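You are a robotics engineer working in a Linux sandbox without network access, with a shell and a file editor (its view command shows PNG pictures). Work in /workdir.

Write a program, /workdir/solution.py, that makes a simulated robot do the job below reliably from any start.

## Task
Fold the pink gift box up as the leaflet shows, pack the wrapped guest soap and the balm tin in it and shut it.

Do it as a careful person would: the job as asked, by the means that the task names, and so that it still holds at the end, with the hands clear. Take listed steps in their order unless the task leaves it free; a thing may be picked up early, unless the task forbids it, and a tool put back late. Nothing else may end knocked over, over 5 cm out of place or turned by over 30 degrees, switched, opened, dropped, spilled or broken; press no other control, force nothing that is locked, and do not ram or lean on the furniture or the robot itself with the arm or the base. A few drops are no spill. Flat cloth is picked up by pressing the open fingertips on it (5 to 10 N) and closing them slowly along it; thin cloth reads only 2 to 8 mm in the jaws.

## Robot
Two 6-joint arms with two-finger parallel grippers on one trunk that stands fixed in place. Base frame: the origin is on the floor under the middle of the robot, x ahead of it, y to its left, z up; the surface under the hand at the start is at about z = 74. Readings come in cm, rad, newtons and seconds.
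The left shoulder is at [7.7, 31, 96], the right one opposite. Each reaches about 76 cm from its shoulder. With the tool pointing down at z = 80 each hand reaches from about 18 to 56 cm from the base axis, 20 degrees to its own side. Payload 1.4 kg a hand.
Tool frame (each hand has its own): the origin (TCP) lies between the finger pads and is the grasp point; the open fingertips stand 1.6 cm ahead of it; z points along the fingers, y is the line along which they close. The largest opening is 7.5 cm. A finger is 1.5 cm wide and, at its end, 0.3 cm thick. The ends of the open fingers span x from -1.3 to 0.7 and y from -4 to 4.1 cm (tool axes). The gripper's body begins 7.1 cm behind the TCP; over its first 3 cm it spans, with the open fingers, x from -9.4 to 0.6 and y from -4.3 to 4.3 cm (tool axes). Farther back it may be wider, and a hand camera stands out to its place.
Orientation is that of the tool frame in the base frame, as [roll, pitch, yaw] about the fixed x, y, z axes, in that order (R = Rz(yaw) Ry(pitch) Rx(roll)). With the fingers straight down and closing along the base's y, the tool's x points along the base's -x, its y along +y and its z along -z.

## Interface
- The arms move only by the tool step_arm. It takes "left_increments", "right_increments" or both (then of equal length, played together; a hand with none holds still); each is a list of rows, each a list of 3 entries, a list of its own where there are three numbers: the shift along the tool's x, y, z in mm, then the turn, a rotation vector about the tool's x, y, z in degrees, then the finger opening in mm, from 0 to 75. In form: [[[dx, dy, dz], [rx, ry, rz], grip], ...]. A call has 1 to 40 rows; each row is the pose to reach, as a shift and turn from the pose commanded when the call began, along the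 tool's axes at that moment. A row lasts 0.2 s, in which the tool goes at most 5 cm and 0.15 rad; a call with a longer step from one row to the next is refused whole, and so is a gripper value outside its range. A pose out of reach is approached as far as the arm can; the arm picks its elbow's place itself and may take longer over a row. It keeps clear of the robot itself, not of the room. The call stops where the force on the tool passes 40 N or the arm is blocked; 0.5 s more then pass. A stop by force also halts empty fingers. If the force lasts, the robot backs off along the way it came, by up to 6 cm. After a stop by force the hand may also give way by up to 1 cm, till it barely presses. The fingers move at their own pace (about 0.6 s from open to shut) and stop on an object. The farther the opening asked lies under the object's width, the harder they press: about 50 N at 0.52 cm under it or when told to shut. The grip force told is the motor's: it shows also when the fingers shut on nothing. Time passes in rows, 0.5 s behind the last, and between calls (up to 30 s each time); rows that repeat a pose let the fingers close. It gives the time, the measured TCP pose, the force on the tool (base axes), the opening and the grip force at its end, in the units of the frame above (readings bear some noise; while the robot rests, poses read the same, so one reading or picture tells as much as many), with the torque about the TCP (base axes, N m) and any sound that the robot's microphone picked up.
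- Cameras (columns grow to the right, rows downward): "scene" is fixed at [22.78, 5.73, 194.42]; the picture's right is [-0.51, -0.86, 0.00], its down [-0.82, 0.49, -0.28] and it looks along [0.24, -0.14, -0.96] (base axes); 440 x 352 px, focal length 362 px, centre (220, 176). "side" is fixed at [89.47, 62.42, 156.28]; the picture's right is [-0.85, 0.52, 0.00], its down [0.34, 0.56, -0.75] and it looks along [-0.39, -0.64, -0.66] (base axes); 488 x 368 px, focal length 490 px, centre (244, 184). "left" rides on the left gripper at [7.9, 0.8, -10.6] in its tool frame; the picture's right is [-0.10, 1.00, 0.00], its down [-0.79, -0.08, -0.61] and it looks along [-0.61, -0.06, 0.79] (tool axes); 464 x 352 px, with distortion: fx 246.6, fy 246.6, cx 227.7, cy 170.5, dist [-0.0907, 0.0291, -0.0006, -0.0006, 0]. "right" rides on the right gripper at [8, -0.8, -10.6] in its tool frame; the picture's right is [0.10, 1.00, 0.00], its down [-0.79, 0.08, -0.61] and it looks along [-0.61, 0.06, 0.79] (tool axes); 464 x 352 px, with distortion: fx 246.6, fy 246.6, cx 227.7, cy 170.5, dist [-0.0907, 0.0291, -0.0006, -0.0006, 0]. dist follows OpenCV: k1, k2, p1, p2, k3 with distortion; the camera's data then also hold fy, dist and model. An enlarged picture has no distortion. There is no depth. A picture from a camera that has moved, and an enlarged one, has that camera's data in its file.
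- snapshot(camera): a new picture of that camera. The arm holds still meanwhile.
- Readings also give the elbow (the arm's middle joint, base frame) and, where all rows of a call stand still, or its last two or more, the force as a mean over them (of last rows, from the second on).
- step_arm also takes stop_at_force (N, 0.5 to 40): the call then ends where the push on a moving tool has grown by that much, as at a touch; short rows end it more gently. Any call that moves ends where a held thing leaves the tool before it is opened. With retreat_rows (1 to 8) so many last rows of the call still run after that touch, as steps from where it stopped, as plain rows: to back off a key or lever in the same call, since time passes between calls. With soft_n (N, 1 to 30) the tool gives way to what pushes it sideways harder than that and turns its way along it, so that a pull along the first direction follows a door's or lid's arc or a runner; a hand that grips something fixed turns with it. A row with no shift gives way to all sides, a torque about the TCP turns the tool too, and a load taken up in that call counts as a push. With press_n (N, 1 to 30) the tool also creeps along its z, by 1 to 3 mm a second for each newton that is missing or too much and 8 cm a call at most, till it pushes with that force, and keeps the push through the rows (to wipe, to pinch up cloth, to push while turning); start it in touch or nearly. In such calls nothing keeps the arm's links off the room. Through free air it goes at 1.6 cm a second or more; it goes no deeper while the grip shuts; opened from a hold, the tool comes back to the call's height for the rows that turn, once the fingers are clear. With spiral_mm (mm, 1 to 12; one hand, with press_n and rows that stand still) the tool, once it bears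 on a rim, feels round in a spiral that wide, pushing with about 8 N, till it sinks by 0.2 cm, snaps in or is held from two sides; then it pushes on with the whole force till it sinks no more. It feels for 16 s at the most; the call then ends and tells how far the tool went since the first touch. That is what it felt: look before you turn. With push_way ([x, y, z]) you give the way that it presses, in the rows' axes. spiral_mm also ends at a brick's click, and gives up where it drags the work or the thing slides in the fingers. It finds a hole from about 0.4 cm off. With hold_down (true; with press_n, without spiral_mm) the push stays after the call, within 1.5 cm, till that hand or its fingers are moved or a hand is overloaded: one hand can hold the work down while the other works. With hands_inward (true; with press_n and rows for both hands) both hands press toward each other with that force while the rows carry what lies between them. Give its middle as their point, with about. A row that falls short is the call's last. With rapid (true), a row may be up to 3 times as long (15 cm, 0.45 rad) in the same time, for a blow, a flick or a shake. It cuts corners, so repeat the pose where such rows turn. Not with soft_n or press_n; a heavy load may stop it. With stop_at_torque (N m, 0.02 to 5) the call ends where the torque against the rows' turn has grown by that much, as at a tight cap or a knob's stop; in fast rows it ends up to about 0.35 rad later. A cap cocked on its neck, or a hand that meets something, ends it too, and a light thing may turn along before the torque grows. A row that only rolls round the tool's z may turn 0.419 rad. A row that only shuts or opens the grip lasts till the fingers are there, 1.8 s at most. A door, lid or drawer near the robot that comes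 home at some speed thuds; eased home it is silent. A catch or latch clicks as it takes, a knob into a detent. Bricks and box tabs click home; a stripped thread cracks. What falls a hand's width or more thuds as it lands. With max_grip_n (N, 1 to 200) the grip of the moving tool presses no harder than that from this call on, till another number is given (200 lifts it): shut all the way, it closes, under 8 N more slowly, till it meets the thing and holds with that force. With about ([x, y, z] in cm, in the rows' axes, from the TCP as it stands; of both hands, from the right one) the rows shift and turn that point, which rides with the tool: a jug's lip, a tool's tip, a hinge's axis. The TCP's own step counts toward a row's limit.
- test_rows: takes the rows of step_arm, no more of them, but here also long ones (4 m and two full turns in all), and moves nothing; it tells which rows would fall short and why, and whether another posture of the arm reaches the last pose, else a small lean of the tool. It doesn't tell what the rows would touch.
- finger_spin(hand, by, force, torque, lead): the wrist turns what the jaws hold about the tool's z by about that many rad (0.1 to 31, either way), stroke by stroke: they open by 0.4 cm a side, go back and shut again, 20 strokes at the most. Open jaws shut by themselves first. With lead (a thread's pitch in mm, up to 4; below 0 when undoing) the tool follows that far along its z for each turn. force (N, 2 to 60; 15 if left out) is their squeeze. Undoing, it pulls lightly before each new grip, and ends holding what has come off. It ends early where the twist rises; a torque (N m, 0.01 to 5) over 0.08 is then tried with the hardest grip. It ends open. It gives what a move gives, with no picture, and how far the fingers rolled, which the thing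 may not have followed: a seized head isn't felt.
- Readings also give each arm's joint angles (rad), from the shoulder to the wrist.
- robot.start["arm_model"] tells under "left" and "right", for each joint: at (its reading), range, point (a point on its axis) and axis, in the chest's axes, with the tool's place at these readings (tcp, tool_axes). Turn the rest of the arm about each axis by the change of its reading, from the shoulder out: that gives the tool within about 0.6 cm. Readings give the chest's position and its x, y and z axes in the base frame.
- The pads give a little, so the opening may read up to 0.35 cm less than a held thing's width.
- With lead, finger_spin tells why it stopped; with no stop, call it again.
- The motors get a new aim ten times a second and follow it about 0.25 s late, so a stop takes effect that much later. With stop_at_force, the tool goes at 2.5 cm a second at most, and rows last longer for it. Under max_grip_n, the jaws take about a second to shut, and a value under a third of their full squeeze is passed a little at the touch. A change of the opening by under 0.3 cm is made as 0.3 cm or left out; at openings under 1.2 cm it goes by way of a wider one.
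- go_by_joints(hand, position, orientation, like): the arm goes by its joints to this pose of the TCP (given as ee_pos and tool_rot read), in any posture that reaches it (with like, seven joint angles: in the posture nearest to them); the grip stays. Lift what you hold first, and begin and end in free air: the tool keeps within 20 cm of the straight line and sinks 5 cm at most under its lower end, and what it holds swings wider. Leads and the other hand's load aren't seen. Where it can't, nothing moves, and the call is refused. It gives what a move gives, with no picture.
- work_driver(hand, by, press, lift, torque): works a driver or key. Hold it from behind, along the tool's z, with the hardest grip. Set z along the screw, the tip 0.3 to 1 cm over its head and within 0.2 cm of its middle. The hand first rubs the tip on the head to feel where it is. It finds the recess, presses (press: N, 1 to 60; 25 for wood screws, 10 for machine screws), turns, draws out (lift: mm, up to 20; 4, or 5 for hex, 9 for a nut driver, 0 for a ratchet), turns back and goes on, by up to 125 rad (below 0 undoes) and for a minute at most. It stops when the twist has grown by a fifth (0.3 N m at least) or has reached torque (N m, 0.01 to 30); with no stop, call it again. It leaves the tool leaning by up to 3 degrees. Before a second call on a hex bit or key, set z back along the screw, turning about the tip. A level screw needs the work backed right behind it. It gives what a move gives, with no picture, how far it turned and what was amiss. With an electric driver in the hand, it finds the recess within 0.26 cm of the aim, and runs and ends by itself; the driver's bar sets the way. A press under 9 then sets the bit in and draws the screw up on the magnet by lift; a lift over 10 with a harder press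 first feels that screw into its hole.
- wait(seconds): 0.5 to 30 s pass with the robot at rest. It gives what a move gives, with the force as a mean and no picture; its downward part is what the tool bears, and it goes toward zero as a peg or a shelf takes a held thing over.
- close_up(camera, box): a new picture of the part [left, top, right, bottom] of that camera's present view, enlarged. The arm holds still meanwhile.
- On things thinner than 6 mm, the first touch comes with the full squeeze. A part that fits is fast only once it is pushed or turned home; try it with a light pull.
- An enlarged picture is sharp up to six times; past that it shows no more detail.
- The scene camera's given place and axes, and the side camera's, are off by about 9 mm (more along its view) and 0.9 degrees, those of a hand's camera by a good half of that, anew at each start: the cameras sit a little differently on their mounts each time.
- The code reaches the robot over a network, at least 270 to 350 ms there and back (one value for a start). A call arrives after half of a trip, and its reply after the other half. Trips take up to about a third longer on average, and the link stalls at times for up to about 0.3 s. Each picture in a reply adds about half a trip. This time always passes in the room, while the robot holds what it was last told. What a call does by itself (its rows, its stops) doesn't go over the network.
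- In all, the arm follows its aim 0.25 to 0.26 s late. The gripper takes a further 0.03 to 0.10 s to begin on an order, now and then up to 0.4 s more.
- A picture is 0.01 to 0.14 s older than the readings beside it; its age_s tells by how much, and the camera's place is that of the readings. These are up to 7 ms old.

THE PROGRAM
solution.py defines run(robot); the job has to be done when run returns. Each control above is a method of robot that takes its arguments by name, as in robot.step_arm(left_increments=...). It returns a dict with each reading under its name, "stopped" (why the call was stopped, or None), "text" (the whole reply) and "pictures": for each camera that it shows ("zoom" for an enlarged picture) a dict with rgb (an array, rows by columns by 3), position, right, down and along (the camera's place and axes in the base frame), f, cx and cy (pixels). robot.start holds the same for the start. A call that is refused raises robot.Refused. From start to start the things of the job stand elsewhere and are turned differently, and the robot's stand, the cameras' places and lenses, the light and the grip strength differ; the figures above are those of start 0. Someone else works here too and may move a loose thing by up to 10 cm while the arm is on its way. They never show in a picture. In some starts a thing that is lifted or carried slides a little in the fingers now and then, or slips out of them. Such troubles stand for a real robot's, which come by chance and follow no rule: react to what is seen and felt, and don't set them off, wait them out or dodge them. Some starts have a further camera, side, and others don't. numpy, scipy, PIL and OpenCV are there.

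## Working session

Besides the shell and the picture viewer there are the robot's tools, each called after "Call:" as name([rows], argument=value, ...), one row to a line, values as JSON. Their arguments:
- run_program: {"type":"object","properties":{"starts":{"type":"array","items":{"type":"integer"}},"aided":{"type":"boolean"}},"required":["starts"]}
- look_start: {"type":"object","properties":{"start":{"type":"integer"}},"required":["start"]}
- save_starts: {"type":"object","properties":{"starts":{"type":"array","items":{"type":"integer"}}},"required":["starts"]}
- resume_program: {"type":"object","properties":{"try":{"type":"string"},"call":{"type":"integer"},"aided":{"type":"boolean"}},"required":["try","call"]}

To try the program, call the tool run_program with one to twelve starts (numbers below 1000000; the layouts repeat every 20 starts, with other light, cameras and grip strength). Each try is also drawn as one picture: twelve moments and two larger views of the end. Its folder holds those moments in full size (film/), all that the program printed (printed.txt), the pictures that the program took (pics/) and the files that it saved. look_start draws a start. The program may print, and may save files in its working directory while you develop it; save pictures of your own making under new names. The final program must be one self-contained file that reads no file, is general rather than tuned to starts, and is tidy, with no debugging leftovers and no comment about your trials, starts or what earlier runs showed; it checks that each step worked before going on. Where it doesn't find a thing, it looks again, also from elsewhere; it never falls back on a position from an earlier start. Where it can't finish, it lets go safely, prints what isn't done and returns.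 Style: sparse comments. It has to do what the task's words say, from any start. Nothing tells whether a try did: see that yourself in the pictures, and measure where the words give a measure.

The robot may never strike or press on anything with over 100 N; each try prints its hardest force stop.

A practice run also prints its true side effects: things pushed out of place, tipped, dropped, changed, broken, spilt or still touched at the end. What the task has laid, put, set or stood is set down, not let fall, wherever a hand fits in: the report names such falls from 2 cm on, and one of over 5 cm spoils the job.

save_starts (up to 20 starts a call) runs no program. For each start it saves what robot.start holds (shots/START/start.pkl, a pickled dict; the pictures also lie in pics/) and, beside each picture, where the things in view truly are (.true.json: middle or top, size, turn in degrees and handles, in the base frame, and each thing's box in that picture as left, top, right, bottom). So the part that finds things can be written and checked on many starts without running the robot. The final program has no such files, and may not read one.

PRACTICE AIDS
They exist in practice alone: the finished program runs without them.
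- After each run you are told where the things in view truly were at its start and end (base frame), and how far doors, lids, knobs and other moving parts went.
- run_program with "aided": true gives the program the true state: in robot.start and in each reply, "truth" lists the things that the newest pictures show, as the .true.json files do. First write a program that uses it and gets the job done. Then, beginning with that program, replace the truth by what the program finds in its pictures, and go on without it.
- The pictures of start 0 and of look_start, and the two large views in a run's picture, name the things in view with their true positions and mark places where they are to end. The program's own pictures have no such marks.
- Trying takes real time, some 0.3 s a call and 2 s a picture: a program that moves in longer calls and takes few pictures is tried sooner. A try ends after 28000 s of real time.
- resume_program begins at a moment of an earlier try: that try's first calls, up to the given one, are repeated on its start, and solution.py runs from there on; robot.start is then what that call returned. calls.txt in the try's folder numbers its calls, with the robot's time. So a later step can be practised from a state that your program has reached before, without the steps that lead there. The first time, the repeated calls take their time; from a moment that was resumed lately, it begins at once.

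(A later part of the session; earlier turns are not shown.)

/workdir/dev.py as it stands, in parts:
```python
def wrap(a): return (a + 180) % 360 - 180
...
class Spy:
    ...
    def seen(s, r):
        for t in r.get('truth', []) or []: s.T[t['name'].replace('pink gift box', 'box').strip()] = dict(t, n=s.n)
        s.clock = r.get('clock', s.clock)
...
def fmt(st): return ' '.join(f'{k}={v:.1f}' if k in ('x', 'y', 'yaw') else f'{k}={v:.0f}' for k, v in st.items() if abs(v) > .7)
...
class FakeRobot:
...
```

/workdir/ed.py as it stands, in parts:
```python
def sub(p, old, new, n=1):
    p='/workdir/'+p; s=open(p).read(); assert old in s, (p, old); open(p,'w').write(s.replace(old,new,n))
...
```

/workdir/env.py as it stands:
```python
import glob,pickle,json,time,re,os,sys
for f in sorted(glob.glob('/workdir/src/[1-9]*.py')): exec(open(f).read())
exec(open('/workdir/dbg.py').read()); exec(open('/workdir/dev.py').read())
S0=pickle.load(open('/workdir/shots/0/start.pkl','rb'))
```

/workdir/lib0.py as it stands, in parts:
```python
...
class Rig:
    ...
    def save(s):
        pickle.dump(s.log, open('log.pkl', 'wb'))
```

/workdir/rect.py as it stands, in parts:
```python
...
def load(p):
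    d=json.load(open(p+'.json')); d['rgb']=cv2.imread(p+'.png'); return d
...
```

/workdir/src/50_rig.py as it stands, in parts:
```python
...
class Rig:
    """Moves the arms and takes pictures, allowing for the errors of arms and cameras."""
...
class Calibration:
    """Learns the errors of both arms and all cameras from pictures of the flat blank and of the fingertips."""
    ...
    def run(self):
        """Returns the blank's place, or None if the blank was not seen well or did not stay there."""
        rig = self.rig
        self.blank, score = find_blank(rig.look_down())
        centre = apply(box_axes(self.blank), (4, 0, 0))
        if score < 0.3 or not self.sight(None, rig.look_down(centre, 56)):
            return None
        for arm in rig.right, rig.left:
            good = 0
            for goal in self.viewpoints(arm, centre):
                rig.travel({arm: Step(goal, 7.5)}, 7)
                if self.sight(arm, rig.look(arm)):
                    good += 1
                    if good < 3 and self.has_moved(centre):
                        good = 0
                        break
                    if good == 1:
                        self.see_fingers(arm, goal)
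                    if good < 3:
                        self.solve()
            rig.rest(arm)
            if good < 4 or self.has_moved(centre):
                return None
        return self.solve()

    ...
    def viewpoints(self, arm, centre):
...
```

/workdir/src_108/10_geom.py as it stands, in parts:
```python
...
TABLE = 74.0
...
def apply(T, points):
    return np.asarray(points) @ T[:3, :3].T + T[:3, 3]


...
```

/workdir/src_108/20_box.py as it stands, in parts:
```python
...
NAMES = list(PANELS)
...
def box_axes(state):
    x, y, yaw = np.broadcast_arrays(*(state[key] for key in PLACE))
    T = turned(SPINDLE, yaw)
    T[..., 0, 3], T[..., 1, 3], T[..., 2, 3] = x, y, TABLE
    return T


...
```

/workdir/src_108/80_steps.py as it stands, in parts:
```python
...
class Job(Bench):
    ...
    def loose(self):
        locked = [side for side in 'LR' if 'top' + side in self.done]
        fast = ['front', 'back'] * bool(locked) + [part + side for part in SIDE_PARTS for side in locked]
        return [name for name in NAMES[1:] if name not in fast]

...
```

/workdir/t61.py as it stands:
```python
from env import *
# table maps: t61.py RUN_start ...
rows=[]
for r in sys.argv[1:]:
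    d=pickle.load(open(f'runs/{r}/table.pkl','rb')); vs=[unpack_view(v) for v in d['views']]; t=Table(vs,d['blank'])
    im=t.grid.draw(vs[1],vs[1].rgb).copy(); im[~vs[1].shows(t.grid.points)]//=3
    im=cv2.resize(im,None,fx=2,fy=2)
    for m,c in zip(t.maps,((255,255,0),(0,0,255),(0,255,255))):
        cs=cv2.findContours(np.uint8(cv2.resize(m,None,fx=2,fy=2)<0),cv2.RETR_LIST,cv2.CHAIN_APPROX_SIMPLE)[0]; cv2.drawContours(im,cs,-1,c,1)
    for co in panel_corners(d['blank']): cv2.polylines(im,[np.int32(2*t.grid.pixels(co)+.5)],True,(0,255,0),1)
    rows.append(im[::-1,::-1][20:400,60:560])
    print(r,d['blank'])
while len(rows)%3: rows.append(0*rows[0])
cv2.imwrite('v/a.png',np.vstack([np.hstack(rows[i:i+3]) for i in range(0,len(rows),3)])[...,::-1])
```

Call:
run_program(starts=[232,1212,1252,1292,1132,1072], aided=true)

```text
start 232: the program ran to its end; ended at 187 s after 120 calls; force stops 0; side effects: none; picture: runs/115_start232/film.png
truly, at the start (base frame, cm): pink gift box middle [24.0, -5.3, 74.1], turned -121.0 degrees; wrapped guest soap middle [25.5, 30.8, 75.4], turned 6.0 degrees; pink gift box inside top [24.4, -5.5, 74.3], turned -121.0 degrees; balm tin middle [34.9, 31.8, 75.3], turned 6.0 degrees; bamboo tray middle [29.7, 31.3, 74.6], turned 6.0 degrees; pink gift box back wall middle [31.8, -10.0, 74.1], turned to -0.0 degrees (shut 90.0, open 0.0); pink gift box left outer wall middle [30.3, 5.2, 74.1], turned to -0.0 degrees (shut 90.0, open 0.0); pink gift box left back ear middle [37.3, -0.5, 74.1], turned to 0.0 degrees (shut 90.0, open 0.0); pink gift box front wall middle [16.3, -0.6, 74.1], turned to 0.0 degrees (shut 90.0, open 0.0); pink gift box left wall top middle [32.3, 8.4, 74.1], turned to 0.0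 degrees (shut 90.0, open 0.0); pink gift box left front ear middle [22.1, 8.7, 74.1], turned to -0.0 degrees (shut 90.0, open 0.0); pink gift box right outer wall middle [17.7, -15.8, 74.1], turned to -0.0 degrees (shut 90.0, open 0.0); pink gift box right back ear middle [26.0, -19.3, 74.1], turned to 0.0 degrees (shut 90.0, open 0.0); pink gift box left inner wall middle [34.2, 11.6, 74.1], turned to 0.0 degrees (shut 90.0, open 0.0); pink gift box lid middle [39.4, -14.5, 74.1], turned to -0.0 degrees (shut 90.0, open 0.0); pink gift box left lid wing middle [44.6, -5.8, 74.1], turned to 0.0 degrees (shut 90.0, open 0.0)
truly, at the end (base frame, cm): pink gift box middle [24.0, -5.3, 74.1], turned -121.0 degrees; wrapped guest soap middle [25.5, 30.8, 75.4], turned 6.0 degrees; pink gift box inside top [24.4, -5.5, 74.3], turned -121.0 degrees; balm tin middle [34.9, 31.8, 75.3], turned 6.0 degrees; pink gift box right back ear middle [26.0, -19.3, 74.1], turned to 0.0 degrees (shut 90.0, open 0.0); pink gift box right wall top middle [15.8, -19.0, 74.1], turned to -0.0 degrees (shut 90.0, open 0.0); pink gift box right outer wall middle [17.7, -15.8, 74.1], turned to -0.0 degrees (shut 90.0, open 0.0); pink gift box right inner wall middle [13.9, -22.1, 74.1], turned to 0.0 degrees (shut 90.0, open 0.0); pink gift box right lid wing middle [34.1, -23.3, 74.1], turned to 0.0 degrees (shut 90.0, open 0.0); pink gift box back wall middle [31.8, -10.0, 74.1], turned to -0.0 degrees (shut 90.0, open 0.0); pink gift box right front ear middle [10.7, -10.1, 74.1], turned to -0.0 degrees (shut 90.0, open 0.0); pink gift box lid middle [39.4, -14.5, 74.1], turned to -0.0 degrees (shut 90.0, open 0.0); pink gift box left front ear middle [22.1, 8.7, 74.1], turned to -0.0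 degrees (shut 90.0, open 0.0); pink gift box front wall middle [16.3, -0.6, 74.1], turned to 0.0 degrees (shut 90.0, open 0.0); pink gift box tuck flap middle [46.7, -18.9, 74.1], turned to -0.0 degrees (shut 90.0, open 0.0); pink gift box left inner wall middle [34.2, 11.6, 74.1], turned to 0.0 degrees (shut 90.0, open 0.0)
truly, parts that move: pink gift box back wall turns from 90 (shut) to 0 (open) degrees: -0 at the start, -0 to -0 on the way, -0 at the end; pink gift box left outer wall turns from 90 (shut) to 0 (open) degrees: -0 at the start, -0 to -0 on the way, -0 at the end; pink gift box left back ear turns from 90 (shut) to 0 (open) degrees: 0 at the start, 0 to 0 on the way, 0 at the end; pink gift box front wall turns from 90 (shut) to 0 (open) degrees: 0 at the start, 0 to 0 on the way, 0 at the end; pink gift box left wall top turns from 90 (shut) to 0 (open) degrees: 0 at the start, 0 to 0 on the way, 0 at the end; pink gift box left front ear turns from 90 (shut) to 0 (open) degrees: -0 at the start, -0 to -0 on the way, -0 at the end; pink gift box right outer wall turns from 90 (shut) to 0 (open) degrees: -0 at the start, -0 to -0 on the way, -0 at the end; pink gift box right back ear turns from 90 (shut) to 0 (open) degrees: 0 at the start, 0 to 0 on the way, 0 at the end
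s1 s1 h0 s1 h0 s1 s1 s1 h0 s1 h0 s0 s1 h0 s1 r0 s1 s1 h0 s1 h0 s1 s1 s1 h0 s1 h0 s0 s1 h0 s1 r0 s1 s1 h0 s1 h0 s1 s1 s1 h0 s1 h0 s1 h0 s1 s1 h0 r1 cal x=24.1 y=-5.1 yaw=-31.4 gauge [ 0.17  0.3   0.    0.    0.   -0.01] n 113

   err120 feR+103 
  =>  [n120 t186]

start 1212: the program ran to its end; ended at 81 s after 48 calls; force stops 0; side effects: none; picture: runs/115_start1212/film.png
truly, at the start (base frame, cm): pink gift box middle [24.0, -5.3, 74.1], turned -121.0 degrees; wrapped guest soap middle [25.5, 30.8, 75.4], turned 6.0 degrees; pink gift box inside top [24.4, -5.5, 74.3], turned -121.0 degrees; balm tin middle [34.9, 31.8, 75.3], turned 6.0 degrees; bamboo tray middle [29.7, 31.3, 74.6], turned 6.0 degrees; pink gift box left outer wall middle [30.3, 5.2, 74.1], turned to -0.0 degrees (shut 90.0, open 0.0); pink gift box left inner wall middle [34.2, 11.6, 74.1], turned to 0.0 degrees (shut 90.0, open 0.0); pink gift box left back ear middle [37.3, -0.5, 74.1], turned to 0.0 degrees (shut 90.0, open 0.0); pink gift box back wall middle [31.8, -10.0, 74.1], turned to -0.0 degrees (shut 90.0, open 0.0); pink gift box left wall top middle [32.3, 8.4, 74.1], turned to 0.0 degrees (shut 90.0, open 0.0); pink gift box left front ear middle [22.1, 8.7, 74.1], turned to -0.0 degrees (shut 90.0, open 0.0); pink gift box front wall middle [16.3, -0.6, 74.1], turned to 0.0 degrees (shut 90.0, open 0.0); pink gift box right outer wall middle [17.7, -15.8, 74.1], turned to -0.0 degrees (shut 90.0, open 0.0); pink gift box left lid wing middle [44.6, -5.8, 74.1], turned to 0.0 degrees (shut 90.0, open 0.0); pink gift box lid middle [39.4, -14.5, 74.1], turned to -0.0 degrees (shut 90.0, open 0.0); pink gift box right back ear middle [26.0, -19.3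, 74.1], turned to 0.0 degrees (shut 90.0, open 0.0)
truly, at the end (base frame, cm): pink gift box middle [24.0, -5.3, 74.1], turned -121.0 degrees; wrapped guest soap middle [25.5, 30.8, 75.4], turned 6.0 degrees; pink gift box inside top [24.4, -5.5, 74.3], turned -121.0 degrees; balm tin middle [34.9, 31.8, 75.3], turned 6.0 degrees; pink gift box right back ear middle [26.0, -19.3, 74.1], turned to 0.0 degrees (shut 90.0, open 0.0); pink gift box right outer wall middle [17.7, -15.8, 74.1], turned to -0.0 degrees (shut 90.0, open 0.0); pink gift box right wall top middle [15.8, -19.0, 74.1], turned to -0.0 degrees (shut 90.0, open 0.0); pink gift box right inner wall middle [13.9, -22.1, 74.1], turned to 0.0 degrees (shut 90.0, open 0.0); pink gift box back wall middle [31.8, -10.0, 74.1], turned to -0.0 degrees (shut 90.0, open 0.0); pink gift box right lid wing middle [34.1, -23.3, 74.1], turned to 0.0 degrees (shut 90.0, open 0.0); pink gift box right front ear middle [10.7, -10.1, 74.1], turned to -0.0 degrees (shut 90.0, open 0.0); pink gift box lid middle [39.4, -14.5, 74.1], turned to -0.0 degrees (shut 90.0, open 0.0); pink gift box left front ear middle [22.1, 8.7, 74.1], turned to -0.0 degrees (shut 90.0, open 0.0); pink gift box front wall middle [16.3, -0.6, 74.1], turned to 0.0 degrees (shut 90.0, open 0.0); pink gift box left inner wall middle [34.2, 11.6, 74.1], turned to 0.0 degrees (shut 90.0, open 0.0); pink gift box left wall top middle [32.3, 8.4, 74.1], turned to 0.0 degrees (shut 90.0, open 0.0)
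truly, parts that move: pink gift box left outer wall turns from 90 (shut) to 0 (open) degrees: -0 at the start, -0 to -0 on the way, -0 at the end; pink gift box left inner wall turns from 90 (shut) to 0 (open) degrees: 0 at the start, 0 to 0 on the way, 0 at the end; pink gift box left back ear turns from 90 (shut) to 0 (open) degrees: 0 at the start, 0 to 0 on the way, 0 at the end; pink gift box back wall turns from 90 (shut) to 0 (open) degrees: -0 at the start, -0 to -0 on the way, -0 at the end; pink gift box left wall top turns from 90 (shut) to 0 (open) degrees: 0 at the start, 0 to 0 on the way, 0 at the end; pink gift box left front ear turns from 90 (shut) to 0 (open) degrees: -0 at the start, -0 to -0 on the way, -0 at the end; pink gift box front wall turns from 90 (shut) to 0 (open) degrees: 0 at the start, 0 to 0 on the way, 0 at the end; pink gift box right outer wall turns from 90 (shut) to 0 (open) degrees: -0 at the start, -0 to -0 on the way, -0 at the end
s1 s1 h0 s1 h0 s1 s1 s1 h0 s1 h0 s1 h0 s1 s1 s1 h0 r1 cal x=24.2 y=-5.4 yaw=-31.7 gauge [ 0.27  0.2   0.    0.    0.   -0.01] n 41

  =>  [n48 t79]

start 1252: the program ran to its end; ended at 81 s after 47 calls; force stops 0; side effects: none; picture: runs/115_start1252/film.png
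truly, at the start (base frame, cm): pink gift box middle [24.0, -5.3, 74.1], turned -121.0 degrees; wrapped guest soap middle [25.5, 30.9, 75.4], turned 6.0 degrees; pink gift box inside top [24.4, -5.5, 74.3], turned -121.0 degrees; balm tin middle [34.9, 31.8, 75.3], turned 6.0 degrees; bamboo tray middle [29.7, 31.3, 74.6], turned 6.0 degrees; pink gift box left outer wall middle [30.3, 5.2, 74.1], turned to -0.0 degrees (shut 90.0, open 0.0); pink gift box back wall middle [31.8, -9.9, 74.1], turned to -0.0 degrees (shut 90.0, open 0.0); pink gift box left back ear middle [37.3, -0.4, 74.1], turned to 0.0 degrees (shut 90.0, open 0.0); pink gift box front wall middle [16.3, -0.6, 74.1], turned to 0.0 degrees (shut 90.0, open 0.0); pink gift box left wall top middle [32.3, 8.4, 74.1], turned to 0.0 degrees (shut 90.0, open 0.0); pink gift box left front ear middle [22.1, 8.8, 74.1], turned to -0.0 degrees (shut 90.0, open 0.0); pink gift box left inner wall middle [34.2, 11.6, 74.1], turned to 0.0 degrees (shut 90.0, open 0.0); pink gift box right outer wall middle [17.7, -15.8, 74.1], turned to -0.0 degrees (shut 90.0, open 0.0); pink gift box right back ear middle [26.0, -19.3, 74.1], turned to 0.0 degrees (shut 90.0, open 0.0); pink gift box lid middle [39.4, -14.5, 74.1], turned to -0.0 degrees (shut 90.0, open 0.0); pink gift box left lid wing middle [44.6, -5.8, 74.1], turned to 0.0 degrees (shut 90.0, open 0.0)
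truly, at the end (base frame, cm): pink gift box middle [24.0, -5.3, 74.1], turned -121.0 degrees; wrapped guest soap middle [25.5, 30.9, 75.4], turned 6.0 degrees; pink gift box inside top [24.4, -5.5, 74.3], turned -121.0 degrees; balm tin middle [34.9, 31.8, 75.3], turned 6.0 degrees; pink gift box right outer wall middle [17.7, -15.8, 74.1], turned to -0.0 degrees (shut 90.0, open 0.0); pink gift box right wall top middle [15.8, -19.0, 74.1], turned to -0.0 degrees (shut 90.0, open 0.0); pink gift box right back ear middle [26.0, -19.3, 74.1], turned to 0.0 degrees (shut 90.0, open 0.0); pink gift box right front ear middle [10.7, -10.1, 74.1], turned to -0.0 degrees (shut 90.0, open 0.0); pink gift box right inner wall middle [13.9, -22.1, 74.1], turned to 0.0 degrees (shut 90.0, open 0.0); pink gift box back wall middle [31.8, -9.9, 74.1], turned to -0.0 degrees (shut 90.0, open 0.0); pink gift box front wall middle [16.3, -0.6, 74.1], turned to 0.0 degrees (shut 90.0, open 0.0); pink gift box left front ear middle [22.1, 8.8, 74.1], turned to -0.0 degrees (shut 90.0, open 0.0); pink gift box right lid wing middle [34.1, -23.3, 74.1], turned to 0.0 degrees (shut 90.0, open 0.0); pink gift box lid middle [39.4, -14.5, 74.1], turned to -0.0 degrees (shut 90.0, open 0.0); pink gift box left inner wall middle [34.2, 11.6, 74.1], turned to 0.0 degrees (shut 90.0, open 0.0); pink gift box left wall top middle [32.3, 8.4, 74.1], turned to 0.0 degrees (shut 90.0, open 0.0)
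truly, parts that move: pink gift box left outer wall turns from 90 (shut) to 0 (open) degrees: -0 at the start, -0 to -0 on the way, -0 at the end; pink gift box back wall turns from 90 (shut) to 0 (open) degrees: -0 at the start, -0 to -0 on the way, -0 at the end; pink gift box left back ear turns from 90 (shut) to 0 (open) degrees: 0 at the start, 0 to 0 on the way, 0 at the end; pink gift box front wall turns from 90 (shut) to 0 (open) degrees: 0 at the start, 0 to 0 on the way, 0 at the end; pink gift box left wall top turns from 90 (shut) to 0 (open) degrees: 0 at the start, 0 to 0 on the way, 0 at the end; pink gift box left front ear turns from 90 (shut) to 0 (open) degrees: -0 at the start, -0 to -0 on the way, -0 at the end; pink gift box left inner wall turns from 90 (shut) to 0 (open) degrees: 0 at the start, 0 to 0 on the way, 0 at the end; pink gift box right outer wall turns from 90 (shut) to 0 (open) degrees: -0 at the start, -0 to -0 on the way, -0 at the end
s1 s1 h0 s1 h0 s1 s1 s1 h0 s1 h0 s1 h0 s1 s1 h0 r1 cal x=24.0 y=-5.3 yaw=-31.6 gauge [ 0.09  0.19  0.    0.    0.   -0.01] n 39

  =>  [n47 t79]

start 1292: the program ran to its end; ended at 71 s after 47 calls; force stops 0; side effects: none; picture: runs/115_start1292/film.png
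truly, at the start (base frame, cm): pink gift box middle [24.0, -5.3, 74.1], turned -121.0 degrees; wrapped guest soap middle [25.5, 30.8, 75.4], turned 6.0 degrees; pink gift box inside top [24.4, -5.5, 74.3], turned -121.0 degrees; balm tin middle [34.9, 31.8, 75.3], turned 6.0 degrees; pink gift box left outer wall middle [30.3, 5.2, 74.1], turned to -0.0 degrees (shut 90.0, open 0.0); pink gift box left back ear middle [37.3, -0.5, 74.1], turned to 0.0 degrees (shut 90.0, open 0.0); pink gift box back wall middle [31.8, -10.0, 74.1], turned to -0.0 degrees (shut 90.0, open 0.0); pink gift box left wall top middle [32.3, 8.4, 74.1], turned to 0.0 degrees (shut 90.0, open 0.0); pink gift box front wall middle [16.3, -0.6, 74.1], turned to 0.0 degrees (shut 90.0, open 0.0); pink gift box left front ear middle [22.1, 8.7, 74.1], turned to -0.0 degrees (shut 90.0, open 0.0); pink gift box left inner wall middle [34.2, 11.6, 74.1], turned to 0.0 degrees (shut 90.0, open 0.0); bamboo tray middle [29.7, 31.3, 74.6], turned 6.0 degrees; pink gift box right outer wall middle [17.7, -15.8, 74.1], turned to -0.0 degrees (shut 90.0, open 0.0); pink gift box left lid wing middle [44.6, -5.8, 74.1], turned to 0.0 degrees (shut 90.0, open 0.0); pink gift box lid middle [39.4, -14.5, 74.1], turned to -0.0 degrees (shut 90.0, open 0.0); pink gift box right back ear middle [26.0, -19.3, 74.1], turned to 0.0 degrees (shut 90.0, open 0.0)
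truly, at the end (base frame, cm): pink gift box middle [24.0, -5.3, 74.1], turned -121.0 degrees; wrapped guest soap middle [25.5, 30.8, 75.4], turned 6.0 degrees; pink gift box inside top [24.4, -5.5, 74.3], turned -121.0 degrees; balm tin middle [34.9, 31.8, 75.3], turned 6.0 degrees; pink gift box right back ear middle [26.0, -19.3, 74.1], turned to 0.0 degrees (shut 90.0, open 0.0); pink gift box right lid wing middle [34.1, -23.3, 74.1], turned to 0.0 degrees (shut 90.0, open 0.0); pink gift box right wall top middle [15.8, -19.0, 74.1], turned to -0.0 degrees (shut 90.0, open 0.0); pink gift box right inner wall middle [13.9, -22.1, 74.1], turned to 0.0 degrees (shut 90.0, open 0.0); pink gift box right outer wall middle [17.7, -15.8, 74.1], turned to -0.0 degrees (shut 90.0, open 0.0); pink gift box back wall middle [31.8, -10.0, 74.1], turned to -0.0 degrees (shut 90.0, open 0.0); pink gift box lid middle [39.4, -14.5, 74.1], turned to -0.0 degrees (shut 90.0, open 0.0); pink gift box right front ear middle [10.7, -10.1, 74.1], turned to -0.0 degrees (shut 90.0, open 0.0); pink gift box left front ear middle [22.1, 8.7, 74.1], turned to -0.0 degrees (shut 90.0, open 0.0); pink gift box tuck flap middle [46.7, -18.9, 74.1], turned to -0.0 degrees (shut 90.0, open 0.0); pink gift box front wall middle [16.3, -0.6, 74.1], turned to 0.0 degrees (shut 90.0, open 0.0); pink gift box left inner wall middle [34.2, 11.6, 74.1], turned to 0.0 degrees (shut 90.0, open 0.0)
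truly, parts that move: pink gift box left outer wall turns from 90 (shut) to 0 (open) degrees: -0 at the start, -0 to -0 on the way, -0 at the end; pink gift box left back ear turns from 90 (shut) to 0 (open) degrees: 0 at the start, 0 to 0 on the way, 0 at the end; pink gift box back wall turns from 90 (shut) to 0 (open) degrees: -0 at the start, -0 to -0 on the way, -0 at the end; pink gift box left wall top turns from 90 (shut) to 0 (open) degrees: 0 at the start, 0 to 0 on the way, 0 at the end; pink gift box front wall turns from 90 (shut) to 0 (open) degrees: 0 at the start, 0 to 0 on the way, 0 at the end; pink gift box left front ear turns from 90 (shut) to 0 (open) degrees: -0 at the start, -0 to -0 on the way, -0 at the end; pink gift box left inner wall turns from 90 (shut) to 0 (open) degrees: 0 at the start, 0 to 0 on the way, 0 at the end; pink gift box right outer wall turns from 90 (shut) to 0 (open) degrees: -0 at the start, -0 to -0 on the way, -0 at the end
s1 s1 h0 s1 h0 s1 s1 s1 h0 s1 h0 s1 h0 s1 s1 h0 r1 cal x=24.2 y=-5.3 yaw=-31.4 gauge [ 0.2   0.13  0.    0.    0.   -0.01] n 39

  =>  [n47 t70]

start 1132: the program ran to its end; ended at 80 s after 53 calls; force stops 0; side effects: none; picture: runs/115_start1132/film.png
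truly, at the start (base frame, cm): pink gift box middle [24.0, -5.3, 74.1], turned -121.0 degrees; wrapped guest soap middle [25.5, 30.8, 75.4], turned 6.0 degrees; pink gift box inside top [24.4, -5.5, 74.3], turned -121.0 degrees; balm tin middle [34.9, 31.8, 75.3], turned 6.0 degrees; pink gift box left outer wall middle [30.3, 5.2, 74.1], turned to -0.0 degrees (shut 90.0, open 0.0); pink gift box left wall top middle [32.3, 8.4, 74.1], turned to 0.0 degrees (shut 90.0, open 0.0); pink gift box left back ear middle [37.3, -0.5, 74.1], turned to 0.0 degrees (shut 90.0, open 0.0); pink gift box left front ear middle [22.1, 8.7, 74.1], turned to -0.0 degrees (shut 90.0, open 0.0); bamboo tray middle [29.7, 31.3, 74.6], turned 6.0 degrees; pink gift box back wall middle [31.8, -10.0, 74.1], turned to -0.0 degrees (shut 90.0, open 0.0); pink gift box front wall middle [16.3, -0.6, 74.1], turned to 0.0 degrees (shut 90.0, open 0.0); pink gift box left inner wall middle [34.2, 11.6, 74.1], turned to 0.0 degrees (shut 90.0, open 0.0); pink gift box right outer wall middle [17.7, -15.8, 74.1], turned to -0.0 degrees (shut 90.0, open 0.0); pink gift box left lid wing middle [44.6, -5.8, 74.1], turned to 0.0 degrees (shut 90.0, open 0.0); pink gift box lid middle [39.4, -14.5, 74.1], turned to -0.0 degrees (shut 90.0, open 0.0); pink gift box right back ear middle [26.0, -19.3, 74.1], turned to 0.0 degrees (shut 90.0, open 0.0)
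truly, at the end (base frame, cm): pink gift box middle [24.0, -5.3, 74.1], turned -121.0 degrees; wrapped guest soap middle [25.5, 30.8, 75.4], turned 6.0 degrees; pink gift box inside top [24.4, -5.5, 74.3], turned -121.0 degrees; balm tin middle [34.9, 31.8, 75.3], turned 6.0 degrees; pink gift box right back ear middle [26.0, -19.3, 74.1], turned to 0.0 degrees (shut 90.0, open 0.0); pink gift box right wall top middle [15.8, -19.0, 74.1], turned to -0.0 degrees (shut 90.0, open 0.0); pink gift box right outer wall middle [17.7, -15.8, 74.1], turned to -0.0 degrees (shut 90.0, open 0.0); pink gift box right inner wall middle [13.9, -22.1, 74.1], turned to 0.0 degrees (shut 90.0, open 0.0); pink gift box right lid wing middle [34.1, -23.3, 74.1], turned to 0.0 degrees (shut 90.0, open 0.0); pink gift box back wall middle [31.8, -10.0, 74.1], turned to -0.0 degrees (shut 90.0, open 0.0); pink gift box right front ear middle [10.7, -10.1, 74.1], turned to -0.0 degrees (shut 90.0, open 0.0); pink gift box lid middle [39.4, -14.5, 74.1], turned to -0.0 degrees (shut 90.0, open 0.0); pink gift box left front ear middle [22.1, 8.7, 74.1], turned to -0.0 degrees (shut 90.0, open 0.0); pink gift box front wall middle [16.3, -0.6, 74.1], turned to 0.0 degrees (shut 90.0, open 0.0); pink gift box tuck flap middle [46.7, -18.9, 74.1], turned to -0.0 degrees (shut 90.0, open 0.0); pink gift box left inner wall middle [34.2, 11.6, 74.1], turned to 0.0 degrees (shut 90.0, open 0.0)
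truly, parts that move: pink gift box left outer wall turns from 90 (shut) to 0 (open) degrees: -0 at the start, -0 to -0 on the way, -0 at the end; pink gift box left wall top turns from 90 (shut) to 0 (open) degrees: 0 at the start, 0 to 0 on the way, 0 at the end; pink gift box left back ear turns from 90 (shut) to 0 (open) degrees: 0 at the start, 0 to 0 on the way, 0 at the end; pink gift box left front ear turns from 90 (shut) to 0 (open) degrees: -0 at the start, -0 to -0 on the way, -0 at the end; pink gift box back wall turns from 90 (shut) to 0 (open) degrees: -0 at the start, -0 to -0 on the way, -0 at the end; pink gift box front wall turns from 90 (shut) to 0 (open) degrees: 0 at the start, 0 to 0 on the way, 0 at the end; pink gift box left inner wall turns from 90 (shut) to 0 (open) degrees: 0 at the start, 0 to 0 on the way, 0 at the end; pink gift box right outer wall turns from 90 (shut) to 0 (open) degrees: -0 at the start, -0 to -0 on the way, -0 at the end
s1 s1 h0 s1 h0 s1 s1 s1 s1 h0 s1 h0 s1 h0 s1 s1 s1 s1 h0 r1 cal x=24.3 y=-5.2 yaw=-31.3 gauge [ 0.37  0.19  0.    0.    0.   -0.  ] n 45

   err53 feR+100 
  =>  [n53 t78]

start 1072: the program ran to its end; ended at 78 s after 52 calls; force stops 0; side effects: none; picture: runs/115_start1072/film.png
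truly, at the start (base frame, cm): pink gift box middle [24.0, -5.3, 74.1], turned -121.0 degrees; wrapped guest soap middle [25.5, 30.8, 75.4], turned 6.0 degrees; pink gift box inside top [24.4, -5.5, 74.3], turned -121.0 degrees; balm tin middle [34.9, 31.8, 75.3], turned 6.0 degrees; pink gift box left outer wall middle [30.3, 5.2, 74.1], turned to -0.0 degrees (shut 90.0, open 0.0); pink gift box left wall top middle [32.3, 8.4, 74.1], turned to 0.0 degrees (shut 90.0, open 0.0); pink gift box left front ear middle [22.1, 8.7, 74.1], turned to -0.0 degrees (shut 90.0, open 0.0); pink gift box left back ear middle [37.3, -0.5, 74.1], turned to 0.0 degrees (shut 90.0, open 0.0); pink gift box front wall middle [16.3, -0.6, 74.1], turned to 0.0 degrees (shut 90.0, open 0.0); pink gift box back wall middle [31.8, -10.0, 74.1], turned to -0.0 degrees (shut 90.0, open 0.0); bamboo tray middle [29.7, 31.3, 74.6], turned 6.0 degrees; pink gift box left inner wall middle [34.2, 11.6, 74.1], turned to 0.0 degrees (shut 90.0, open 0.0); pink gift box left lid wing middle [44.6, -5.8, 74.1], turned to 0.0 degrees (shut 90.0, open 0.0); pink gift box right outer wall middle [17.7, -15.8, 74.1], turned to -0.0 degrees (shut 90.0, open 0.0); pink gift box lid middle [39.4, -14.5, 74.1], turned to -0.0 degrees (shut 90.0, open 0.0); pink gift box right front ear middle [10.7, -10.1, 74.1], turned to -0.0 degrees (shut 90.0, open 0.0)
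truly, at the end (base frame, cm): pink gift box middle [24.0, -5.3, 74.1], turned -121.0 degrees; wrapped guest soap middle [25.5, 30.8, 75.4], turned 6.0 degrees; pink gift box inside top [24.4, -5.5, 74.3], turned -121.0 degrees; balm tin middle [34.9, 31.8, 75.3], turned 6.0 degrees; pink gift box right back ear middle [26.0, -19.3, 74.1], turned to 0.0 degrees (shut 90.0, open 0.0); pink gift box right wall top middle [15.8, -19.0, 74.1], turned to -0.0 degrees (shut 90.0, open 0.0); pink gift box right outer wall middle [17.7, -15.8, 74.1], turned to -0.0 degrees (shut 90.0, open 0.0); pink gift box right inner wall middle [13.9, -22.1, 74.1], turned to 0.0 degrees (shut 90.0, open 0.0); pink gift box right lid wing middle [34.1, -23.3, 74.1], turned to 0.0 degrees (shut 90.0, open 0.0); pink gift box back wall middle [31.8, -10.0, 74.1], turned to -0.0 degrees (shut 90.0, open 0.0); pink gift box right front ear middle [10.7, -10.1, 74.1], turned to -0.0 degrees (shut 90.0, open 0.0); pink gift box lid middle [39.4, -14.5, 74.1], turned to -0.0 degrees (shut 90.0, open 0.0); pink gift box left front ear middle [22.1, 8.7, 74.1], turned to -0.0 degrees (shut 90.0, open 0.0); pink gift box front wall middle [16.3, -0.6, 74.1], turned to 0.0 degrees (shut 90.0, open 0.0); pink gift box tuck flap middle [46.7, -18.9, 74.1], turned to -0.0 degrees (shut 90.0, open 0.0); pink gift box left inner wall middle [34.2, 11.6, 74.1], turned to 0.0 degrees (shut 90.0, open 0.0)
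truly, parts that move: pink gift box left outer wall turns from 90 (shut) to 0 (open) degrees: -0 at the start, -0 to -0 on the way, -0 at the end; pink gift box left wall top turns from 90 (shut) to 0 (open) degrees: 0 at the start, 0 to 0 on the way, 0 at the end; pink gift box left front ear turns from 90 (shut) to 0 (open) degrees: -0 at the start, -0 to -0 on the way, -0 at the end; pink gift box left back ear turns from 90 (shut) to 0 (open) degrees: 0 at the start, 0 to 0 on the way, 0 at the end; pink gift box front wall turns from 90 (shut) to 0 (open) degrees: 0 at the start, 0 to 0 on the way, 0 at the end; pink gift box back wall turns from 90 (shut) to 0 (open) degrees: -0 at the start, -0 to -0 on the way, -0 at the end; pink gift box left inner wall turns from 90 (shut) to 0 (open) degrees: 0 at the start, 0 to 0 on the way, 0 at the end; pink gift box left lid wing turns from 90 (shut) to 0 (open) degrees: 0 at the start, 0 to 0 on the way, 0 at the end
s1 s1 h0 s1 h0 s1 s1 s1 s1 h0 s1 h0 s1 h0 s1 s1 s1 s1 h0 r1 cal x=24.3 y=-5.2 yaw=-31.2 gauge [ 0.33  0.2   0.    0.    0.   -0.  ] n 45

  =>  [n52 t77]
```

```bash
cd /workdir; export OMP_NUM_THREADS=1 OPENBLAS_NUM_THREADS=1; python t61.py 115_start232 115_start1212 115_start1252 115_start1292 115_start1132 115_start1072 >/dev/null; cat runs/115_start232/calls.txt | sed -n 20,40p | tr '\n' ' '; cat runs/115_*/vis.txt
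```

```text
20 30.4 s snapshot 21 36.7 s step_arm 22 37.0 s close_up 23 41.7 s step_arm 24 42.1 s snapshot 25 42.6 s close_up 26 43.2 s close_up 27 43.7 s close_up 28 45.7 s step_arm 29 46.1 s close_up 30 48.9 s step_arm 31 49.1 s snapshot 32 52.2 s step_arm 33 52.5 s snapshot 34 53.0 s close_up 35 55.6 s step_arm 36 55.9 s snapshot 37 60.8 s step_arm 38 61.1 s snapshot 39 62.7 s step_arm 40 63.0 s snapshot 46  0.99 [-0.07  0.03 -0.04] 0.00
46  0.99 [-0.04  0.05 -0.01] 0.01
42  0.83 [ 0.03  0.11 -0.01] 0.01
40  0.86 [-0.04  0.11  0.02] 0.01
40  0.76 [-0.02 -0.02  0.01] 0.00
114  1.00 [-0.17  0.01 -0.06] 0.01
```

View /workdir/v/a.png

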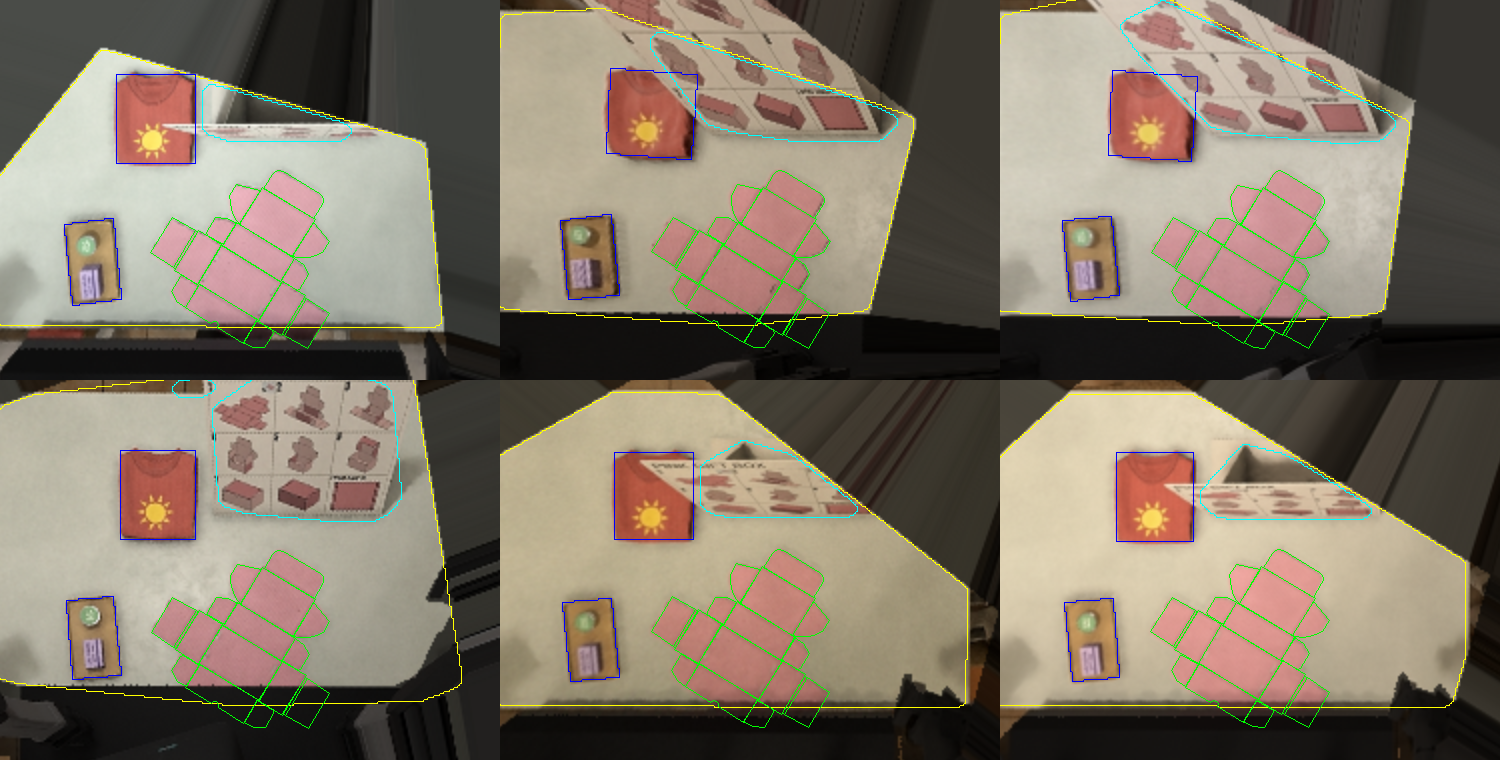

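```bash
cd /workdir; ls runs/115_start232/pics | grep left.png | tr '\n' ' '; python - <<'E'
from PIL import Image
W=Image.new('RGB',(464*4,352))
for i,n in enumerate((24,31,33,36)):
    W.paste(Image.open(f'runs/115_start232/pics/{n:03d}_left.png').convert('RGB'),(464*i,0))
W.save('v/a.png')
E
```

```text
000_left.png 031_left.png 039_left.png 041_left.png 045_left.png 077_left.png 085_left.png 087_left.png 091_left.png 120_left.png 128_left.png 131_left.png 134_left.png 144_left.png Traceback (most recent call last):
  File "<stdin>", line 4, in <module>
    fp = builtins.open(filename, "rb")
FileNotFoundError: [Errno 2] No such file or directory: 'runs/115_start232/pics/024_left.png'
```

View /workdir/v/a.png

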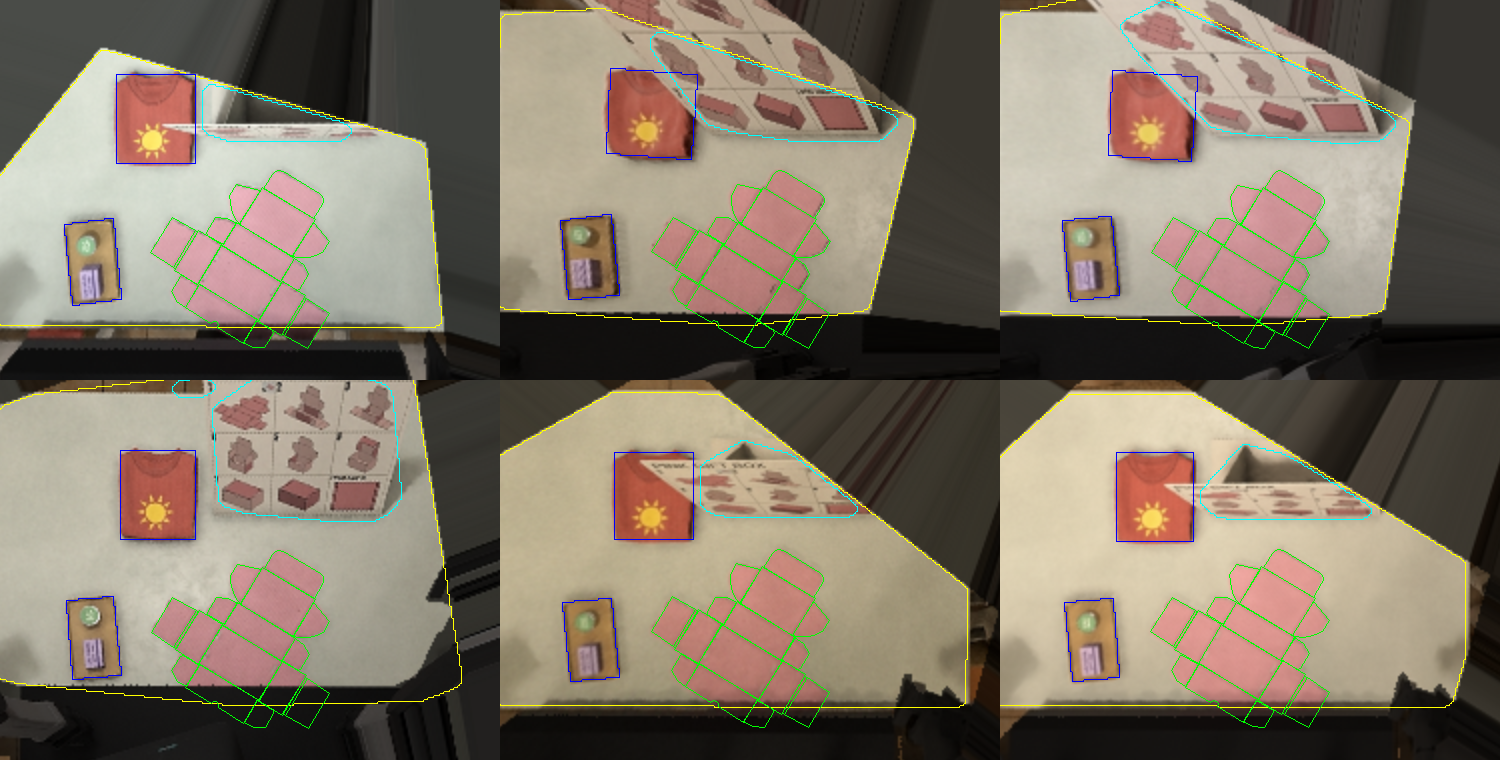

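```bash
cd /workdir; python - <<'E'
from PIL import Image
W=Image.new('RGB',(464*4,352))
for i,n in enumerate((31,39,41,45)):
    W.paste(Image.open(f'runs/115_start232/pics/{n:03d}_left.png').convert('RGB'),(464*i,0))
W.save('v/a.png')
E
cat > t86.py <<'E'
from env import *
import pickle
for s in list(range(1000,1019))+[1039]:
    S=pickle.load(open(f'shots/{s}/start.pkl','rb')); rig=Rig(FakeRobot(S))
    T=[t for c in ('scene','side') for t in (lambda d: d if isinstance(d,list) else d.get('things',d))(json.load(open(f'shots/{s}/pics/000_{c}.true.json'))) if t['name']=='pink gift box'][0]
    blank=dict(x=T['centre'][0],y=T['centre'][1],yaw=wrap(T['yaw']+90)); c=Calibration(rig)
    print(s%20,fmt(blank),[[len(c.viewpoints(a,apply(box_axes(blank),(u,0,0)))) for a in rig.arms] for u in (4,12)])
E
export OMP_NUM_THREADS=1 OPENBLAS_NUM_THREADS=1; python t86.py
```

```text
0 x=34.4 y=-16.0 yaw=11.0 [[7, 7], [7, 7]]
1 x=36.3 y=-14.6 yaw=13.0 [[7, 7], [7, 7]]
2 x=27.4 y=-5.3 yaw=-4.0 [[6, 6], [7, 7]]
3 x=39.4 y=-16.0 yaw=12.0 [[7, 7], [7, 7]]
4 x=32.2 y=-17.3 yaw=-3.0 [[7, 7], [7, 7]]
5 x=32.2 y=-15.2 yaw=-32.0 [[7, 7], [7, 7]]
6 x=40.6 y=-14.0 yaw=-29.0 [[7, 7], [7, 7]]
7 x=27.1 y=-6.9 yaw=-1.0 [[6, 6], [7, 7]]
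8 x=27.4 y=1.2 yaw=17.0 [[6, 6], [7, 7]]
9 x=28.6 y=-15.4 yaw=-1.0 [[7, 7], [7, 7]]
10 x=29.1 y=-4.0 yaw=31.0 [[6, 6], [7, 7]]
11 x=37.7 y=-10.4 yaw=22.0 [[7, 7], [7, 7]]
12 x=24.0 y=-5.3 yaw=-31.0 [[5, 5], [7, 7]]
13 x=33.6 y=-28.9 yaw=27.0 [[7, 7], [7, 7]]
14 x=32.6 y=-4.4 yaw=26.0 [[7, 7], [7, 7]]
15 x=27.6 y=-16.1 yaw=-24.0 [[7, 7], [7, 7]]
16 x=37.0 y=-4.3 yaw=35.0 [[7, 7], [7, 7]]
17 x=27.7 y=-22.4 yaw=36.0 [[7, 6], [7, 7]]
18 x=25.5 y=-18.3 yaw=-35.0 [[6, 5], [7, 6]]
19 x=32.8 y=-13.7 yaw=-6.0 [[7, 7], [7, 7]]
```

View /workdir/v/a.png

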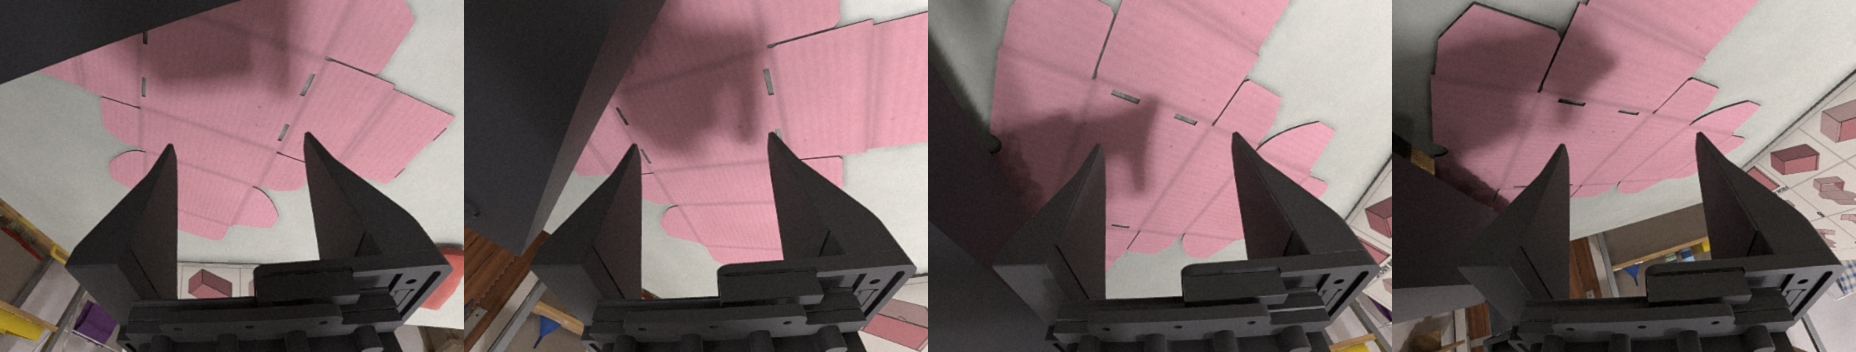

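```bash
cd /workdir; python - <<'E'
from ed import *
sub('src/50_rig.py','''            good = 0
            for goal in self.viewpoints(arm, centre):
                rig.travel''','''            good, goals = 0, self.viewpoints(arm, centre)
            for n, goal in enumerate(goals + self.viewpoints(arm, (centre + (44, -12, TABLE)) / 2)):
                if n >= len(goals) and good > 4:
                    break
                rig.travel''')
sub('src/80_steps.py','''        return [name for name in NAMES[1:] if name not in fast]''','''        fast += [wall + ' ear' + side for wall in ('front', 'back') for side in 'LR' if self.state[wall] == self.seen[wall] == 0]
        return [name for name in NAMES[1:] if name not in fast]''')
E
./mk.sh full
```

```text
(no output)
```

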